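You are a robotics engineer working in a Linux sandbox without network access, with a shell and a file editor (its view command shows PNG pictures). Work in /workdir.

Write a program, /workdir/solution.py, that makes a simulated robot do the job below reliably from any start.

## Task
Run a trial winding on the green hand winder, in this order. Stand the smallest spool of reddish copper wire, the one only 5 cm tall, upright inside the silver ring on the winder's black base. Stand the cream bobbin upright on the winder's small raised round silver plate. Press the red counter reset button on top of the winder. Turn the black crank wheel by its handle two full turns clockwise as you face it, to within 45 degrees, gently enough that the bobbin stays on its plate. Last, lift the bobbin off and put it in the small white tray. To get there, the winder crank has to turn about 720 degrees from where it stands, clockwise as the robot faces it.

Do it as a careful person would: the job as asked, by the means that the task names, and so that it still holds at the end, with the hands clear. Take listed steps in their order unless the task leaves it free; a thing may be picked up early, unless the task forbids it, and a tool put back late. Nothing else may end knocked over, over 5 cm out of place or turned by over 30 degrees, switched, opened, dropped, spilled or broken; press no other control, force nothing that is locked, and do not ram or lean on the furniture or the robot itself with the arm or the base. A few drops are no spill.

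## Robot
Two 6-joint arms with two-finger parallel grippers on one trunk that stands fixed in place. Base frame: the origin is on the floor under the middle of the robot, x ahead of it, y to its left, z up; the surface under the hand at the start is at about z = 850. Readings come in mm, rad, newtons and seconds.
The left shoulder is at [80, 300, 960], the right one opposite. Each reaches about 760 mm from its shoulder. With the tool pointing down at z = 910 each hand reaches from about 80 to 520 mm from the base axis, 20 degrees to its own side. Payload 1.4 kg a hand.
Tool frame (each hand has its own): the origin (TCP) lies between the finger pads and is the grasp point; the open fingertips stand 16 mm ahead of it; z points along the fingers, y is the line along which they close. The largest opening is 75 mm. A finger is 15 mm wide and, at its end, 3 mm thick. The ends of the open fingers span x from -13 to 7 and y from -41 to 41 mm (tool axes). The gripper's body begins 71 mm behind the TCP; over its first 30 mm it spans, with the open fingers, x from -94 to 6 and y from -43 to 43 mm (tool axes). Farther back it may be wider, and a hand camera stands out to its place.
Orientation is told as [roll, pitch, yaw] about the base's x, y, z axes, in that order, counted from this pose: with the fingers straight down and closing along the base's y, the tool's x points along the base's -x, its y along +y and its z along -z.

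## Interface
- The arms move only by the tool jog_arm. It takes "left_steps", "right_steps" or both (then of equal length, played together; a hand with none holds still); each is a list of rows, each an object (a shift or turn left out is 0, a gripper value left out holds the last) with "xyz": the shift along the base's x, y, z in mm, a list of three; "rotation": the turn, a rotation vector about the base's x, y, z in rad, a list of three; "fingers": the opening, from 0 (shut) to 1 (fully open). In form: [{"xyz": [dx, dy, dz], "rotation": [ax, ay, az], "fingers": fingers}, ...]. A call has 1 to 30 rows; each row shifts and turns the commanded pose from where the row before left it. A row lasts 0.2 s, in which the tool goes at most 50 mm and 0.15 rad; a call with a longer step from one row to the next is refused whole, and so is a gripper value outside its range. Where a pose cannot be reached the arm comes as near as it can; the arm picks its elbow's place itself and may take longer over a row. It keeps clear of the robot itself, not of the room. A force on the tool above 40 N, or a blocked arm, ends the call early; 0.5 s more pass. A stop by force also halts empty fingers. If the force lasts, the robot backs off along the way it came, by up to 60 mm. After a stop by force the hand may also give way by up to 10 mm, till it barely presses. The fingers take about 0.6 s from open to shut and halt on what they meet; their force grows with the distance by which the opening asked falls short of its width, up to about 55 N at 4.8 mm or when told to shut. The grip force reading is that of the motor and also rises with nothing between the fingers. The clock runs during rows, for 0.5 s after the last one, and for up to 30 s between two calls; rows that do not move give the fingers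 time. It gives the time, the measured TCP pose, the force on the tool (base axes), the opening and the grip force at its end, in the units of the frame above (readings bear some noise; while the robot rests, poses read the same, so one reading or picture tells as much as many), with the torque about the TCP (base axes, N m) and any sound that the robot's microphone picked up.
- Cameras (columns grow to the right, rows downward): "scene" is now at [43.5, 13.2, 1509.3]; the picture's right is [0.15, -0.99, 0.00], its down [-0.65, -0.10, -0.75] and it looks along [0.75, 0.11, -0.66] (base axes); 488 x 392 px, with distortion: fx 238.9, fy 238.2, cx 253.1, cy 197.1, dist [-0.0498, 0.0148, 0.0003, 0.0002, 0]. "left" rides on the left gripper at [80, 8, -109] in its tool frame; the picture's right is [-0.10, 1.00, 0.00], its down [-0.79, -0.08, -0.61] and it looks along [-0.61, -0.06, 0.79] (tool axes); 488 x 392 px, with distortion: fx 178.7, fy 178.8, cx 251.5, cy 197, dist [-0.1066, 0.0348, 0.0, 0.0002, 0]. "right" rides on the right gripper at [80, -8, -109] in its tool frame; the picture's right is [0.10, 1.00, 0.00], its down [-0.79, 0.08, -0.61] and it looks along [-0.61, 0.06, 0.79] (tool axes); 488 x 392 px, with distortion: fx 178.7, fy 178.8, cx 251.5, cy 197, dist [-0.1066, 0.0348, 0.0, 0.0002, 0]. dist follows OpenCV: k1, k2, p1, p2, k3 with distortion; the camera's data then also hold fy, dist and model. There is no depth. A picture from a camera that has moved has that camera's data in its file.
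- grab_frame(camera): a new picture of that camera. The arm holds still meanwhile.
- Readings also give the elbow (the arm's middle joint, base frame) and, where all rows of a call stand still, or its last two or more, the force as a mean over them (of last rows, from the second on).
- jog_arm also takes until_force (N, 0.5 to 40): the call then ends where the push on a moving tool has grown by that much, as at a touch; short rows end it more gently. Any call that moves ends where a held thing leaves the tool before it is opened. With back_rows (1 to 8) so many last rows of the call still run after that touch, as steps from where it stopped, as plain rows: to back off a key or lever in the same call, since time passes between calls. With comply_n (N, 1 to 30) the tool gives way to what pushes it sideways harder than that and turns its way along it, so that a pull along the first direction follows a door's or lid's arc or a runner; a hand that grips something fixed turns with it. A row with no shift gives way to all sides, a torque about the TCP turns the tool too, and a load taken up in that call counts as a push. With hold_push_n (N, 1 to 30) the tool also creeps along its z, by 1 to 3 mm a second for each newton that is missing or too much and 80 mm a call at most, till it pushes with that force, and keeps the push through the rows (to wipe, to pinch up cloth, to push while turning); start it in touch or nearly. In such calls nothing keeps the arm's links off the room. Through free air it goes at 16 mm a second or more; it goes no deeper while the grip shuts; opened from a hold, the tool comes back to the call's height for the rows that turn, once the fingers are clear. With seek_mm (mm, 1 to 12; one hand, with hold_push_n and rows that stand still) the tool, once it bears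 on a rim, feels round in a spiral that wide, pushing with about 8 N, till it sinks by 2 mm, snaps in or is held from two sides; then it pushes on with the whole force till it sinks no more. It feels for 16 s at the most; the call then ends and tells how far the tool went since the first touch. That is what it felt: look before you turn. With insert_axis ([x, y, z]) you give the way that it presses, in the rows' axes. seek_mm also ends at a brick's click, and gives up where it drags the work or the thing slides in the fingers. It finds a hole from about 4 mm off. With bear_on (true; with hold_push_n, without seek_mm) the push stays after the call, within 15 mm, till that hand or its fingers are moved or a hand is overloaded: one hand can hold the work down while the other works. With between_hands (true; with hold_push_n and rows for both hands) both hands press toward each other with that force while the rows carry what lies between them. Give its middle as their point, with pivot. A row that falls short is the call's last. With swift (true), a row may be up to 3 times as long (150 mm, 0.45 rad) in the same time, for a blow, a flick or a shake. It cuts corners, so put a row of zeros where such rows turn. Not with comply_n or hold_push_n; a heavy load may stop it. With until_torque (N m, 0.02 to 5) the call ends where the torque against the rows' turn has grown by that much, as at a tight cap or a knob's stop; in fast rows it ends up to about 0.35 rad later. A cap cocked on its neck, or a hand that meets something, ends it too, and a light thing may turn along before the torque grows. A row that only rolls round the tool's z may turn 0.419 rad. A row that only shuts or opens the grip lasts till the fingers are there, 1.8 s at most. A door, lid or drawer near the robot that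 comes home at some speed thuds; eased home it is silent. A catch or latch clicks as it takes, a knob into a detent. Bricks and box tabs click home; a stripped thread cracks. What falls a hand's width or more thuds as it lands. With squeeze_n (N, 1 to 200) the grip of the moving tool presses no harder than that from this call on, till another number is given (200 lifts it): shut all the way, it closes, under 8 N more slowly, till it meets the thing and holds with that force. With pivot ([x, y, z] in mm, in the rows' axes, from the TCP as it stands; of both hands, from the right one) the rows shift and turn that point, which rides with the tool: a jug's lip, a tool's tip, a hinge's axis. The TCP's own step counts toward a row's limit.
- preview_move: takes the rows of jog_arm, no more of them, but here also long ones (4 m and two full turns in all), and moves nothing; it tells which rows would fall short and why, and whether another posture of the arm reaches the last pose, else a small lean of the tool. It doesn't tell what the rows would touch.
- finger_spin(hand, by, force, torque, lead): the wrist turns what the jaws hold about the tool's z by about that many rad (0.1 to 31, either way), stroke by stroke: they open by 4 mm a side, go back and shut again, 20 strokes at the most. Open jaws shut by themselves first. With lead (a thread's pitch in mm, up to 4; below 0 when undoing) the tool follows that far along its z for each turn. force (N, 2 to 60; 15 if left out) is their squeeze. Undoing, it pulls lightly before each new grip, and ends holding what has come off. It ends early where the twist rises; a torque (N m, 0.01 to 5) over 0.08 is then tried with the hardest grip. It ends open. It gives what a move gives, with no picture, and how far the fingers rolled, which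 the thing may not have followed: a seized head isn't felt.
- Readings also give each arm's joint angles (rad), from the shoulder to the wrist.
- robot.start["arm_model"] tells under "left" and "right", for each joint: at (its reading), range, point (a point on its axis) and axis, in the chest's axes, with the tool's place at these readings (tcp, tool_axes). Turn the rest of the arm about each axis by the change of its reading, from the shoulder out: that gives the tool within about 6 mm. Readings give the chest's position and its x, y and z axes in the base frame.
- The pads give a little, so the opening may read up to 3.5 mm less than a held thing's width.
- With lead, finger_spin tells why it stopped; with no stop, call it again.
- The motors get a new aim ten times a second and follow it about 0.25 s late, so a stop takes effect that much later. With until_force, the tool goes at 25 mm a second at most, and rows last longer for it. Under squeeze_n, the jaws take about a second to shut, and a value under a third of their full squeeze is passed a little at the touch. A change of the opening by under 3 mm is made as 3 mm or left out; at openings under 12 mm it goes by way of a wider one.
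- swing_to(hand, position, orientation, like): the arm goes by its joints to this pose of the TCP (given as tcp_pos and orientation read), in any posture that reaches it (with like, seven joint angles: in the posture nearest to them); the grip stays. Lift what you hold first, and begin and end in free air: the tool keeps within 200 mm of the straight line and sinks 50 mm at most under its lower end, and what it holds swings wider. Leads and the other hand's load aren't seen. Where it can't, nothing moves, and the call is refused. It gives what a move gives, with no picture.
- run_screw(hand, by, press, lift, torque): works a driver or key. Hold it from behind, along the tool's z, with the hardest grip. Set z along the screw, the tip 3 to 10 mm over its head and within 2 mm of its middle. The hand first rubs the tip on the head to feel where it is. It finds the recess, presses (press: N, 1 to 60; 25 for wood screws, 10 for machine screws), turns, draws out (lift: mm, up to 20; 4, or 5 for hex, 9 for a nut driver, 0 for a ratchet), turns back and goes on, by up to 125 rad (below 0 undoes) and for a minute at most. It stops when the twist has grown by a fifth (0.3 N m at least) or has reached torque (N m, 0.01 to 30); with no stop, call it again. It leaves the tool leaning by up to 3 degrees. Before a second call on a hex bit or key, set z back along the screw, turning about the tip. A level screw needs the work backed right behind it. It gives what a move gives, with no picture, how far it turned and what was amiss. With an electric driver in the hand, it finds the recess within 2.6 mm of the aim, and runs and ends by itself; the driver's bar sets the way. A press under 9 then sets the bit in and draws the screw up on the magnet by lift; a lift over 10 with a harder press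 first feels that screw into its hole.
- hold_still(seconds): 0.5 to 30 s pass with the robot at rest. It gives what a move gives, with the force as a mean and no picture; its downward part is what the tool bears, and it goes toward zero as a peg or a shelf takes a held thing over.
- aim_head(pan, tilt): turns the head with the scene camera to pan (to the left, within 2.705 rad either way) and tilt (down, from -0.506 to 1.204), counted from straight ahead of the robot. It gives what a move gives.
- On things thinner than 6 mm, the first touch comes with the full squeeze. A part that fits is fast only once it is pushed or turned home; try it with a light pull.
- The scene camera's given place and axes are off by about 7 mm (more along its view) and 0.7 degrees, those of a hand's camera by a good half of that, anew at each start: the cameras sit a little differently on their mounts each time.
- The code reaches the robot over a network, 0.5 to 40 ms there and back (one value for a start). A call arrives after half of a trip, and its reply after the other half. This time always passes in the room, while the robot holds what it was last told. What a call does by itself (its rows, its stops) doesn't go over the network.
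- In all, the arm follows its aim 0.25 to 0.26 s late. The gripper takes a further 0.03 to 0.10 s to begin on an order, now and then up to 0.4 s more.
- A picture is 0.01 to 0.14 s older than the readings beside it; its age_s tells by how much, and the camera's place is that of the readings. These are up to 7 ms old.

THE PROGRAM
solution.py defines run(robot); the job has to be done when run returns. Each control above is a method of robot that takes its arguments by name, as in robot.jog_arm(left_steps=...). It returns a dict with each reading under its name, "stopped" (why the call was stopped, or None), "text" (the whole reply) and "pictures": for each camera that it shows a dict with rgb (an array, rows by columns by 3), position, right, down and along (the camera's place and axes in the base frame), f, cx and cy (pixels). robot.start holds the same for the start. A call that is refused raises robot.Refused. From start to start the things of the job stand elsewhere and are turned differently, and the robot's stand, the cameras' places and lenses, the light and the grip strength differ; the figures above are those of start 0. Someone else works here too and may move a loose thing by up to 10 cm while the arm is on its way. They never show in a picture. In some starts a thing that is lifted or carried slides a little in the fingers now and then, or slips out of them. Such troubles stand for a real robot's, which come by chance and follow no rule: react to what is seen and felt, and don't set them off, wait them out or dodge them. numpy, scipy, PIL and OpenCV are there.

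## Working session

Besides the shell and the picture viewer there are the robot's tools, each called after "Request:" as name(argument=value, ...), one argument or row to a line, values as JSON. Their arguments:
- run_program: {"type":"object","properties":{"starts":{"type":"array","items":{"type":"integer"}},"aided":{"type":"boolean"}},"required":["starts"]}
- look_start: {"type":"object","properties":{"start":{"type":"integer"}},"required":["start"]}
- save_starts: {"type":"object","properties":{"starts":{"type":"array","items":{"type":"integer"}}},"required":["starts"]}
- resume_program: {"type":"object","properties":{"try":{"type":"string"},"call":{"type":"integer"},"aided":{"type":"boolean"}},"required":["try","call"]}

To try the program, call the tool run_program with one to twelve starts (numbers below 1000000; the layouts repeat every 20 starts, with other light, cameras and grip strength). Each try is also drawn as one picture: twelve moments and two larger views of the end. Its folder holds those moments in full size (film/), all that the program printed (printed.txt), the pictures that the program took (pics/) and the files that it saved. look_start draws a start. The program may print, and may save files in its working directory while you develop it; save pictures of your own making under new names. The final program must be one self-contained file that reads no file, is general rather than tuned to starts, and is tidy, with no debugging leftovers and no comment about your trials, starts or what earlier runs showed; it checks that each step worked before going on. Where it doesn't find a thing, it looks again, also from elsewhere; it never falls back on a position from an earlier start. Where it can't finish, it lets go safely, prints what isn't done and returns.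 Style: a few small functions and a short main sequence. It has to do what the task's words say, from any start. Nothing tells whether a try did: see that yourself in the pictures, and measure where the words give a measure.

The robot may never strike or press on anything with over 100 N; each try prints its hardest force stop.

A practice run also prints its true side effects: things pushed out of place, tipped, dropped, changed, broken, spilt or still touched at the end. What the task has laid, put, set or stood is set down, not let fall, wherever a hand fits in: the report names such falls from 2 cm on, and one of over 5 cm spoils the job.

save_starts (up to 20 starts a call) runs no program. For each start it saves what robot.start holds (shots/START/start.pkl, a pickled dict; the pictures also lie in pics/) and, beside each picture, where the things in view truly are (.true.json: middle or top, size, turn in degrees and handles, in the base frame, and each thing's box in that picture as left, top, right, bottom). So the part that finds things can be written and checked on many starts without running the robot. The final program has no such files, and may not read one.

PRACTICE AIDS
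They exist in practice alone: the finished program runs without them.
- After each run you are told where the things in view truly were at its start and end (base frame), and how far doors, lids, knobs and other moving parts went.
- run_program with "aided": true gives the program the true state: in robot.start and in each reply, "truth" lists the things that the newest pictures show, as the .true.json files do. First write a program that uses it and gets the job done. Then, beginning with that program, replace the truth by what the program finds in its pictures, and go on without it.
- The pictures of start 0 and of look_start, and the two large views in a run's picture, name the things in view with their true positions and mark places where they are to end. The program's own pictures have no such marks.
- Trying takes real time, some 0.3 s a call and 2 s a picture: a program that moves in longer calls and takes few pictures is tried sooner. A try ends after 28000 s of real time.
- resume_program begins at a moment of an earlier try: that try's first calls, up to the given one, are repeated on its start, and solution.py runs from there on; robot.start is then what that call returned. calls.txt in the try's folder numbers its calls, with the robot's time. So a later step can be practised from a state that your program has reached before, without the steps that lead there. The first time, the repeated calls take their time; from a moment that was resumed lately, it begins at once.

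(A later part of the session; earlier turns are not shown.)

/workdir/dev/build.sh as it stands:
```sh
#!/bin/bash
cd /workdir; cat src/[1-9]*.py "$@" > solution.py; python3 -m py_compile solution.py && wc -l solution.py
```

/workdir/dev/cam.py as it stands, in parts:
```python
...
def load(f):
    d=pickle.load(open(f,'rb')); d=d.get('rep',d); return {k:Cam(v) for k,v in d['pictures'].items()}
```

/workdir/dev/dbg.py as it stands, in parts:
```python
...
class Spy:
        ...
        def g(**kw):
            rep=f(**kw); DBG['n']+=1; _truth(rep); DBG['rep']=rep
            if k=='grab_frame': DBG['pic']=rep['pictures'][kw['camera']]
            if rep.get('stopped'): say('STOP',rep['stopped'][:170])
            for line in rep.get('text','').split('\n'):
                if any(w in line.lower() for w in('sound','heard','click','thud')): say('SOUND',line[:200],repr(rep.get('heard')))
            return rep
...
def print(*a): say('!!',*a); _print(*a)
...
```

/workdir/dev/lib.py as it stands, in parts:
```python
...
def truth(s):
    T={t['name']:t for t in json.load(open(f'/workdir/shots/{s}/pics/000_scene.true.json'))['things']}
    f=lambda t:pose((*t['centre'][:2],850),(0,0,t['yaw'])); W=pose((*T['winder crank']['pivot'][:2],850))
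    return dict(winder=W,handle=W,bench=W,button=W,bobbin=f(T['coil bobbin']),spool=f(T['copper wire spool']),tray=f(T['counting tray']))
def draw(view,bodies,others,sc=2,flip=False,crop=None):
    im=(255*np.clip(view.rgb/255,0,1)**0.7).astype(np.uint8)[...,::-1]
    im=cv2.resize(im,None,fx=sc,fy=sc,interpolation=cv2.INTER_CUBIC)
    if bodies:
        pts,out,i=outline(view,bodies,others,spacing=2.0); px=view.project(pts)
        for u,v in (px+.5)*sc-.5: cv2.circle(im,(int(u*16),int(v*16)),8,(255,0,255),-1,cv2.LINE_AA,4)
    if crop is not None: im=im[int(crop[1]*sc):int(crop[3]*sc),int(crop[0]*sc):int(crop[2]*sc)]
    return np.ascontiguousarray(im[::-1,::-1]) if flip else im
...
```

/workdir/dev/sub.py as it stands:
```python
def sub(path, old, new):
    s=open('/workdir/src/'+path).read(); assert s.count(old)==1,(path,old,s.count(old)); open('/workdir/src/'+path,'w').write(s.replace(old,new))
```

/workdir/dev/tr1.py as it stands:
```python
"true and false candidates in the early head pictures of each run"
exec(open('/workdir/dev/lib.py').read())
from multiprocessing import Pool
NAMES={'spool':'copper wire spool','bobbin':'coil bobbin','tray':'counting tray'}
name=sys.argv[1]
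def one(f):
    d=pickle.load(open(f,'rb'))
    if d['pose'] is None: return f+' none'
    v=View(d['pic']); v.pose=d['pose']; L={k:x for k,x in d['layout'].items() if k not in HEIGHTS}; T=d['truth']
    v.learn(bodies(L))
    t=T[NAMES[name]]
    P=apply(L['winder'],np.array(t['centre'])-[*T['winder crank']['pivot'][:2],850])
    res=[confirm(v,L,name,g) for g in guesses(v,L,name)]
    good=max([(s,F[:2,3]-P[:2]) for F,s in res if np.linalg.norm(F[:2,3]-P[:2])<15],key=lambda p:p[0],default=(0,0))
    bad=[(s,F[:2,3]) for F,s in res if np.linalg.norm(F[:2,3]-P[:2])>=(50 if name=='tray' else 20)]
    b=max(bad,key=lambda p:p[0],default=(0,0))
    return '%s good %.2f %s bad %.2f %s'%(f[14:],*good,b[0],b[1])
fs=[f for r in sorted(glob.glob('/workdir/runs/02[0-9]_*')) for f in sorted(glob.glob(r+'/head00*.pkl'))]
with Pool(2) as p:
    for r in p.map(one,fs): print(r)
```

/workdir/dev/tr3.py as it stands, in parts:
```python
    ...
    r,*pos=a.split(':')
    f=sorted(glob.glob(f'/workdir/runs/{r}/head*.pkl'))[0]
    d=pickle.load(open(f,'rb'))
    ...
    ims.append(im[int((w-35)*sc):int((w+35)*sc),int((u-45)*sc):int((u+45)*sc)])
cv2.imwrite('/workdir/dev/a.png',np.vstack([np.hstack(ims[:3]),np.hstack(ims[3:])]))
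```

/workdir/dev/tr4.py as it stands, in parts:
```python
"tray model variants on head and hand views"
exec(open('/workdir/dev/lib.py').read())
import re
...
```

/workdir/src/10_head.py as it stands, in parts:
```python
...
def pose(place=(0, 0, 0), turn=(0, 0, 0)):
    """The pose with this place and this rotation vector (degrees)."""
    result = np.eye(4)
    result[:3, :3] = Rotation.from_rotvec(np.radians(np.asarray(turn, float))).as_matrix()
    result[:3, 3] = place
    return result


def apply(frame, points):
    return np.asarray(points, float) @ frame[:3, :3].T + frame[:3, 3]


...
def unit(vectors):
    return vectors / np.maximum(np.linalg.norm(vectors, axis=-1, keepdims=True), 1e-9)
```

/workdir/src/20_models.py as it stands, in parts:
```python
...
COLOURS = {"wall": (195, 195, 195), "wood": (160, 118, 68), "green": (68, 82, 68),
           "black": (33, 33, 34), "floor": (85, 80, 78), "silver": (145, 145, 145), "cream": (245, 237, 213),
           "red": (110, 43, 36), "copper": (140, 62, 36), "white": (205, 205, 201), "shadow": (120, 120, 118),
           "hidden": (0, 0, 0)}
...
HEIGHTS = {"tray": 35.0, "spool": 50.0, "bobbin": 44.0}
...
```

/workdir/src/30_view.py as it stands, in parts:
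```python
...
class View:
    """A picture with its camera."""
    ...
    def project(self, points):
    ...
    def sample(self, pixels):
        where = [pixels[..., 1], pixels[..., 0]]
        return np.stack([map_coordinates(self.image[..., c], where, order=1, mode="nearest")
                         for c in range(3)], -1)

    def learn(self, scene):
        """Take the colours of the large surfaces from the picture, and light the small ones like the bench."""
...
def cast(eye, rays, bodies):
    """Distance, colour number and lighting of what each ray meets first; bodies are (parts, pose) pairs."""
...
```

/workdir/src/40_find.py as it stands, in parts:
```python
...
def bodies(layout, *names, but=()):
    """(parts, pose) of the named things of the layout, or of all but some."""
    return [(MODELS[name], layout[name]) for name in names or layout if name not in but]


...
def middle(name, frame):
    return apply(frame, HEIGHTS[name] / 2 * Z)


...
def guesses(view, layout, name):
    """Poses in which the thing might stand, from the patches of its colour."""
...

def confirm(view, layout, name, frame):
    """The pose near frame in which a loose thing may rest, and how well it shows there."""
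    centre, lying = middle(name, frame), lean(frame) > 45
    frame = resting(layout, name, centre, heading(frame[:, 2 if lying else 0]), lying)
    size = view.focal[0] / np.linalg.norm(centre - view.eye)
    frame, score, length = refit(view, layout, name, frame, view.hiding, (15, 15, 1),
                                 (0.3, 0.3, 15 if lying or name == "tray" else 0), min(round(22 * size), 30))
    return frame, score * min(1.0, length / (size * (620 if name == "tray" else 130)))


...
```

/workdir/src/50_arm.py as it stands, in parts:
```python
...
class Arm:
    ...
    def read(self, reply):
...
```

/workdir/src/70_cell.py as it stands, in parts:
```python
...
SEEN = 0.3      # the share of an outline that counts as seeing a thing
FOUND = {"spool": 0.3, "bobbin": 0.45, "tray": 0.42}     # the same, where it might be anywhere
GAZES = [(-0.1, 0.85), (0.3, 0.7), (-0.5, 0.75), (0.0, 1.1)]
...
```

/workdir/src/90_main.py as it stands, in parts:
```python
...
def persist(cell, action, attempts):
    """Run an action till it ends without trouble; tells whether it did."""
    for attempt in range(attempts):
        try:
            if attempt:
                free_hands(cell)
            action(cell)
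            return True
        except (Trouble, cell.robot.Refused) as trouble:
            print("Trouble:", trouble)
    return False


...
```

```bash
cd /workdir; python3 - <<'E'
import re
for f in('/tmp/s.txt','/tmp/b.txt'):
    rows=[]
    for l in open(f):
        m=re.search(r'good ([\d.]+).*bad ([\d.]+)',l); rows.append((float(m[1])-float(m[2]),l.strip()))
    for r in sorted(rows)[:7]: print('%.2f'%r[0],r[1])
E
cat > dev/tr5.py <<'E'
"spool crops with per-point clarity"
exec(open('/workdir/dev/lib.py').read())
ims=[]
_eo=edge_offsets; LAST={}
def edge_offsets(view,pixels,normals,expected,reach):
    r=_eo(view,pixels,normals,expected,reach); LAST.update(p=pixels,o=r[0],c=r[1],n=normals,e=expected); return r
for a in sys.argv[1:]:
    r,*pos=a.split(':')
    f=sorted(glob.glob(f'/workdir/runs/{r}/head*.pkl'))[0]
    d=pickle.load(open(f,'rb'))
    v=View(d['pic']); v.pose=d['pose']; L={k:x for k,x in d['layout'].items() if k not in HEIGHTS}; T=d['truth']
    v.learn(bodies(L))
    t=T['copper wire spool']
    P=apply(L['winder'],np.array(t['centre'])-[*T['winder crank']['pivot'][:2],850])
    G=pose((*P[:2],850),(0,0,t['yaw']))
    if pos:
        G=max([confirm(v,L,'spool',g) for g in guesses(v,L,'spool') if g[1,3]<-500],key=lambda p:p[1])[0]; P=G[:3,3]+25*Z
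    F,s=confirm(v,L,'spool',G)
    print(r,s,F[:3,3]-P,LAST['c'].mean(),np.abs(LAST['o']).mean())
    u,w=v.project(P[None])[0].round(); sc=8
    im=draw(v,None,None,sc,False)
    for p,o,c,n in zip(LAST['p'],LAST['o'],LAST['c'],LAST['n']):
        a=(p+.5)*sc-.5; b=(p+o*n+.5)*sc-.5
        cv2.line(im,tuple(a.round().astype(int)),tuple(b.round().astype(int)),(255,0,0),1)
        cv2.circle(im,tuple(a.round().astype(int)),2,(0,int(255*c),int(255*(1-c))),-1)
    ims.append(im[int((w-22)*sc):int((w+22)*sc),int((u-25)*sc):int((u+25)*sc)])
cv2.imwrite('/workdir/dev/a.png',np.vstack([np.hstack(ims[:3]),np.hstack(ims[3:])]))
E
python3 dev/tr5.py 020_start11 024_start28 023_start25 023_start25:b 020_start16:b 024_start36:b
```

```text
0.19 022_start11/head005.pkl good 0.42 [-0.1  1.2] bad 0.23 [ 513.4 -649.9]
0.20 020_start11/head005.pkl good 0.42 [-0.   1.3] bad 0.22 [ 513.7 -649.7]
0.20 023_start11/head005.pkl good 0.42 [0.  1.3] bad 0.22 [ 514.2 -648.8]
0.23 021_start11/head005.pkl good 0.43 [-0.2  1.5] bad 0.20 [ 514.5 -648.7]
0.24 020_start16/head005.pkl good 0.63 [-0.4  0.8] bad 0.39 [ 583.7 -601.4]
0.28 023_start25/head005.pkl good 0.73 [-2.1 -3.1] bad 0.45 [ 571.8 -581.6]
0.28 020_start12/head005.pkl good 0.56 [ 3.2 -0.5] bad 0.28 [ 516.5 -612.7]
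0.27 020_start19/head005.pkl good 0.56 [ 0.9 -2.4] bad 0.29 [ 314.8 -606.4]
0.28 024_start37/head005.pkl good 0.56 [-2.  -0.9] bad 0.28 [661.8  36.7]
0.32 024_start36/head008.pkl good 0.64 [-0.2 -2.5] bad 0.32 [411.9  73.6]
0.34 020_start10/head005.pkl good 0.63 [-0.7  0.1] bad 0.29 [669.   22.4]
0.35 021_start19/head005.pkl good 0.54 [ 0.6 -2.2] bad 0.19 [633.   30.5]
0.37 020_start17/head005.pkl good 0.61 [-0.3 -1.2] bad 0.24 [427.8 -47. ]
0.37 024_start31/head005.pkl good 0.61 [-0.3 -0.8] bad 0.24 [ 418.2 -100. ]
020_start11 0.4134222072429846 [  0.3   1.4 -25. ] 0.44758834155055277 0.4095450269053482
024_start28 0.44734049372032986 [  3.6  -0.7 -25. ] 0.5065666533592607 0.523164116406821
023_start25 0.7482962615613822 [ -1.9  -3.  -25. ] 0.780612288834728 0.26528897787107925
023_start25 0.44652570203940023 [ -0.1  -0.3 -25. ] 0.5345825340536381 0.9222088348924542
020_start16 0.3931407927548119 [ -0.   -0.4 -25. ] 0.4898148511180273 0.9306924080882827
024_start36 0.3289358372514962 [  0.  -0. -25.] 0.4385822858636349 1.184465730307553
```

View /workdir/dev/a.png

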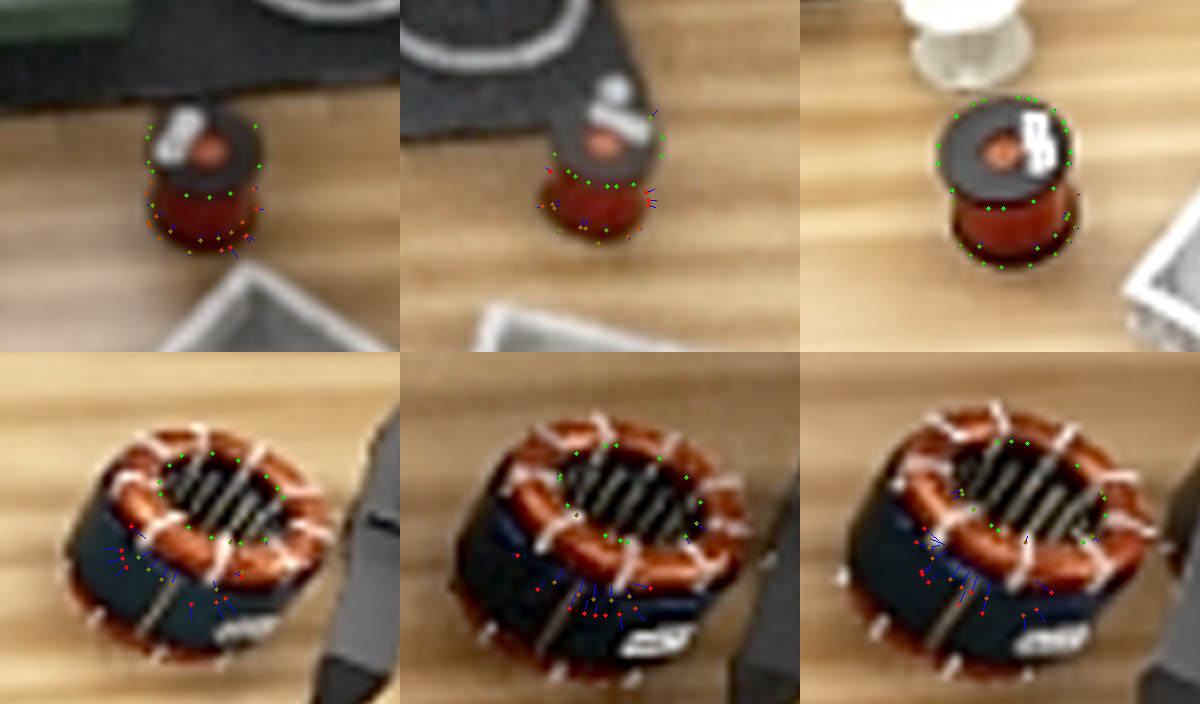

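```bash
cd /workdir; cat > dev/e1.py <<'E'
exec(open('/workdir/dev/sub.py').read())
sub('40_find.py','''def confirm(view''','''def openness(view, layout, name, frame):
    """How much (0 to 1) of the bench round a thing shows; little, where its outline is part of a larger, dark one."""
    angles, wood = np.linspace(0, 2 * np.pi, 36, endpoint=False), list(COLOURS).index("wood")
    circle = np.c_[np.cos(angles), np.sin(angles)] @ view.pose[:3, :2].T
    around = middle(name, frame) + (105 if name == "tray" else 48) * circle
    colours = cast(view.eye, unit(around - view.eye), bodies(layout, but=[name]) + view.hiding)[1]
    dark = view.sample(view.project(around))[:, 0] < 0.45 * view.shades[wood, 0]
    return 1 - np.mean(dark & (colours == wood))


def confirm(view''')
sub('40_find.py','''    return frame, score * min(1.0, length / (size * (620 if name == "tray" else 130)))''',
'''    whole = min(1.0, length / (size * (620 if name == "tray" else 130)))
    return frame, score * whole * openness(view, layout, name, frame) ** 2''')
E
python3 dev/e1.py;  python3 dev/tr1.py tray > /tmp/t.txt; python3 dev/tr1.py bobbin > /tmp/b.txt; python3 dev/tr1.py spool > /tmp/s.txt; for f in /tmp/t.txt /tmp/b.txt /tmp/s.txt; do sort -k3 -n $f | head -4; sed 's/good.*bad/bad/' $f | sort -k3 -n -r | head -4; done
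```

```text
024_start31/head005.pkl good 0.35 [-0.1 -1.4] bad 0.15 [733.3   2.4]
020_start11/head005.pkl good 0.38 [-2.7  0.4] bad 0.19 [713.3 -27.9]
021_start11/head005.pkl good 0.38 [-2.8  0.7] bad 0.20 [713.5 -36.7]
022_start11/head005.pkl good 0.38 [-2.7  0.5] bad 0.19 [713.3 -25.8]
021_start13/head005.pkl bad 0.34 [437.  539.7]
024_start35/head005.pkl bad 0.32 [768.7 -47.3]
024_start34/head005.pkl bad 0.29 [709.4 -43.4]
020_start18/head005.pkl bad 0.29 [761.5   2.3]
024_start31/head005.pkl good 0.52 [-0.3 -0.8] bad 0.22 [ 418.2 -100. ]
023_start25/head005.pkl good 0.53 [ 0.2 -1.3] bad 0.15 [743.5  41.7]
021_start19/head005.pkl good 0.54 [ 0.6 -2.2] bad 0.19 [633.   30.5]
020_start16/head005.pkl good 0.56 [0.2 0.4] bad 0.17 [752.1  25.5]
024_start36/head008.pkl bad 0.32 [411.9  73.6]
020_start19/head005.pkl bad 0.29 [ 314.8 -606.4]
020_start10/head005.pkl bad 0.29 [669.   22.4]
024_start37/head005.pkl bad 0.28 [661.8  36.7]
020_start11/head005.pkl good 0.42 [-0.   1.3] bad 0.04 [ 539.8 -637.3]
022_start11/head005.pkl good 0.42 [-0.1  1.2] bad 0.04 [ 538.4 -635.8]
023_start11/head005.pkl good 0.42 [0.  1.3] bad 0.05 [ 541.2 -636.4]
024_start28/head005.pkl good 0.42 [ 3.5 -0.2] bad 0.00 0
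024_start36/head005.pkl bad 0.14 [ 597.  -625.3]
020_start12/head005.pkl bad 0.13 [ 464.9 -547. ]
020_start16/head005.pkl bad 0.12 [ 533.8 -535.6]
024_start32/head005.pkl bad 0.08 [ 559.4 -642.8]
```

```bash
cd /workdir; cat > dev/e1.py <<'E'
exec(open('/workdir/dev/sub.py').read())
s=open('/workdir/src/40_find.py').read()
old=s[s.index('def openness'):s.index('def confirm(view')]
sub('40_find.py',old,'''def openness(view, layout, frame):
    """How much (0 to 1) of the bench round a spool shows; little, where it is only part of a larger, dark thing."""
    angles, wood = np.linspace(0, 2 * np.pi, 36, endpoint=False), list(COLOURS).index("wood")
    around = middle("spool", frame) + 48 * np.c_[np.cos(angles), np.sin(angles)] @ view.pose[:3, :2].T
    colours = cast(view.eye, unit(around - view.eye), bodies(layout, but=["spool"]) + view.hiding)[1]
    dark = view.sample(view.project(around))[:, 0] < 0.45 * view.shades[wood, 0]
    return 1 - np.mean(dark & (colours == wood))


''')
sub('40_find.py','''    whole = min(1.0, length / (size * (620 if name == "tray" else 130)))
    return frame, score * whole * openness(view, layout, name, frame) ** 2''',
'''    score *= min(1.0, length / (size * (620 if name == "tray" else 130)))
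    return frame, score * openness(view, layout, frame) ** 1.5 if name == "spool" else score''')
sub('70_cell.py','"tray": 0.42}','"tray": 0.45}')
E
python3 dev/e1.py; for s in 29 34; do grep -n -B9 -A8 "Trouble" runs/024_start$s/log.txt | cut -c1-170; echo ------; done
```

```text
33-[47 73s]    see spool 0.58 182 shift [1.  0.6 0.6] lean 0.5 err [-2.  -0.4  0.6] tilt 0 (n47)
34-[47 73s] == deliver bobbin plate
35-[47 73s] == pick bobbin plate
36-[51 89s] head (-0.1, 0.85) True
37-[51 89s]    locate tray True [439.8  59.5 867.7] lean 0 err [1.  0.4 0.7] tilt 0 (n51)
38-[53 90s] look right 0.46 tool [ 405.2 -108.8  952.3] [29.8 58.8 -0.2] corr [-0.2 -0.9  1.7] [-0.1 -0.4  0.3]
39-[53 90s]    find bobbin 0.56 lean 0
40-[53 90s]    locate bobbin True [392.4 -54.6 872.4] lean 0 err [-0.6  1.3  0.4] tilt 0 (n53)
41-[53 90s]    see bobbin 0.19 155 shift None lean 1.2 err [ 51.1 -27.6  -2.8] tilt 0 (n53)
42:[53 90s] !! Trouble: the bobbin is not where it was
43-[53 90s] == free_hands
44-[59 104s] head (-0.1, 0.85) True
45-[59 104s]    locate tray True [439.8  59.5 867.7] lean 0 err [1.  0.4 0.7] tilt 0 (n59)
46-[59 104s]    locate bobbin True [392.4 -54.6 872.4] lean 0 err [-0.6  1.3  0.4] tilt 0 (n59)
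47-[59 104s] == deliver spool ring
48-[59 104s] == deliver bobbin plate
49-[63 113s] look right 0.48 tool [352.1 -86.7 979.1] [36.3 37.8  0.1] corr [ 0.9 -1.1  1. ] [-0.2 -0.1  0.1]
50-[63 113s]    find bobbin 0.63 lean 0
------
11-[12 26s] look right 0.53 tool [ 387.6 -124.8 1084. ] [23.2 59.2 -0.6] corr [-8.6  4.5  5.1] [-0.1 -1.  -0.8]
12-[14 27s] look right 0.56 tool [ 387.  -123.6 1083.9] [23.1 59.2 -0.7] corr [-0.6  1.2 -0.1] [-0.1 -0.  -0.1]
13-[18 34s] head (-0.1, 0.85) True
14-[18 34s]    locate tray True [ 385.8 -227.9  867.6] lean 0 err [-0.4 -3.2  0.6] tilt 0 (n18)
15-[18 34s]    locate bobbin True [490.1 -15.8 872. ] lean 0 err [-0.4 -2.1 -0. ] tilt 0 (n18)
16-[20 36s] look right 0.63 tool [ 503.3 -412.7  952. ] [-14.6  61.1   0.5] corr [1.9 3.6 0.9] [ 0.6 -0.1  0.3]
17-[20 36s]    find spool 0.63 lean 0
18-[20 36s]    locate spool True [ 588.3 -507.9  875.7] lean 0 err [ 2.4 -3.1  0.7] tilt 0 (n20)
19-[20 36s]    see spool 0.10 277 shift None lean 1.5 err [-27.5  75.1   9. ] tilt 0 (n20)
20:[20 36s] !! Trouble: the spool is not where it was
21-[20 36s] == free_hands
22-[25 47s] head (-0.1, 0.85) True
23-[25 47s]    locate tray True [ 385.8 -227.9  867.6] lean 0 err [-0.4 -3.2  0.6] tilt 0 (n25)
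24-[25 47s]    locate spool True [ 588.3 -507.9  875.7] lean 0 err [ 2.4 -3.1  0.7] tilt 0 (n25)
25-[25 47s]    locate bobbin True [490.1 -15.8 872. ] lean 0 err [-0.4 -2.1 -0. ] tilt 0 (n25)
26-[25 47s] == deliver spool ring
27-[28 52s] look right 0.74 tool [ 542.4 -496.   982.1] [-21.9  38.5   0.1] corr [-0.4 -2.9  0.5] [-0.   0.1 -0.4]
28-[28 52s]    find spool 0.74 lean 0
------
```

```bash
cd /workdir; cat > dev/e1.py <<'E'
exec(open('/workdir/dev/sub.py').read())
sub('90_main.py','except (Trouble, cell.robot.Refused) as trouble:','except Exception as trouble:    # also a refused call: whatever it is, the hands must end safely')
E
python3 dev/e1.py; dev/build.sh dev/dbg.py; grep -n "feasible\|backed" src/*.py | wc -l
```

```text
1537 solution.py
8
```

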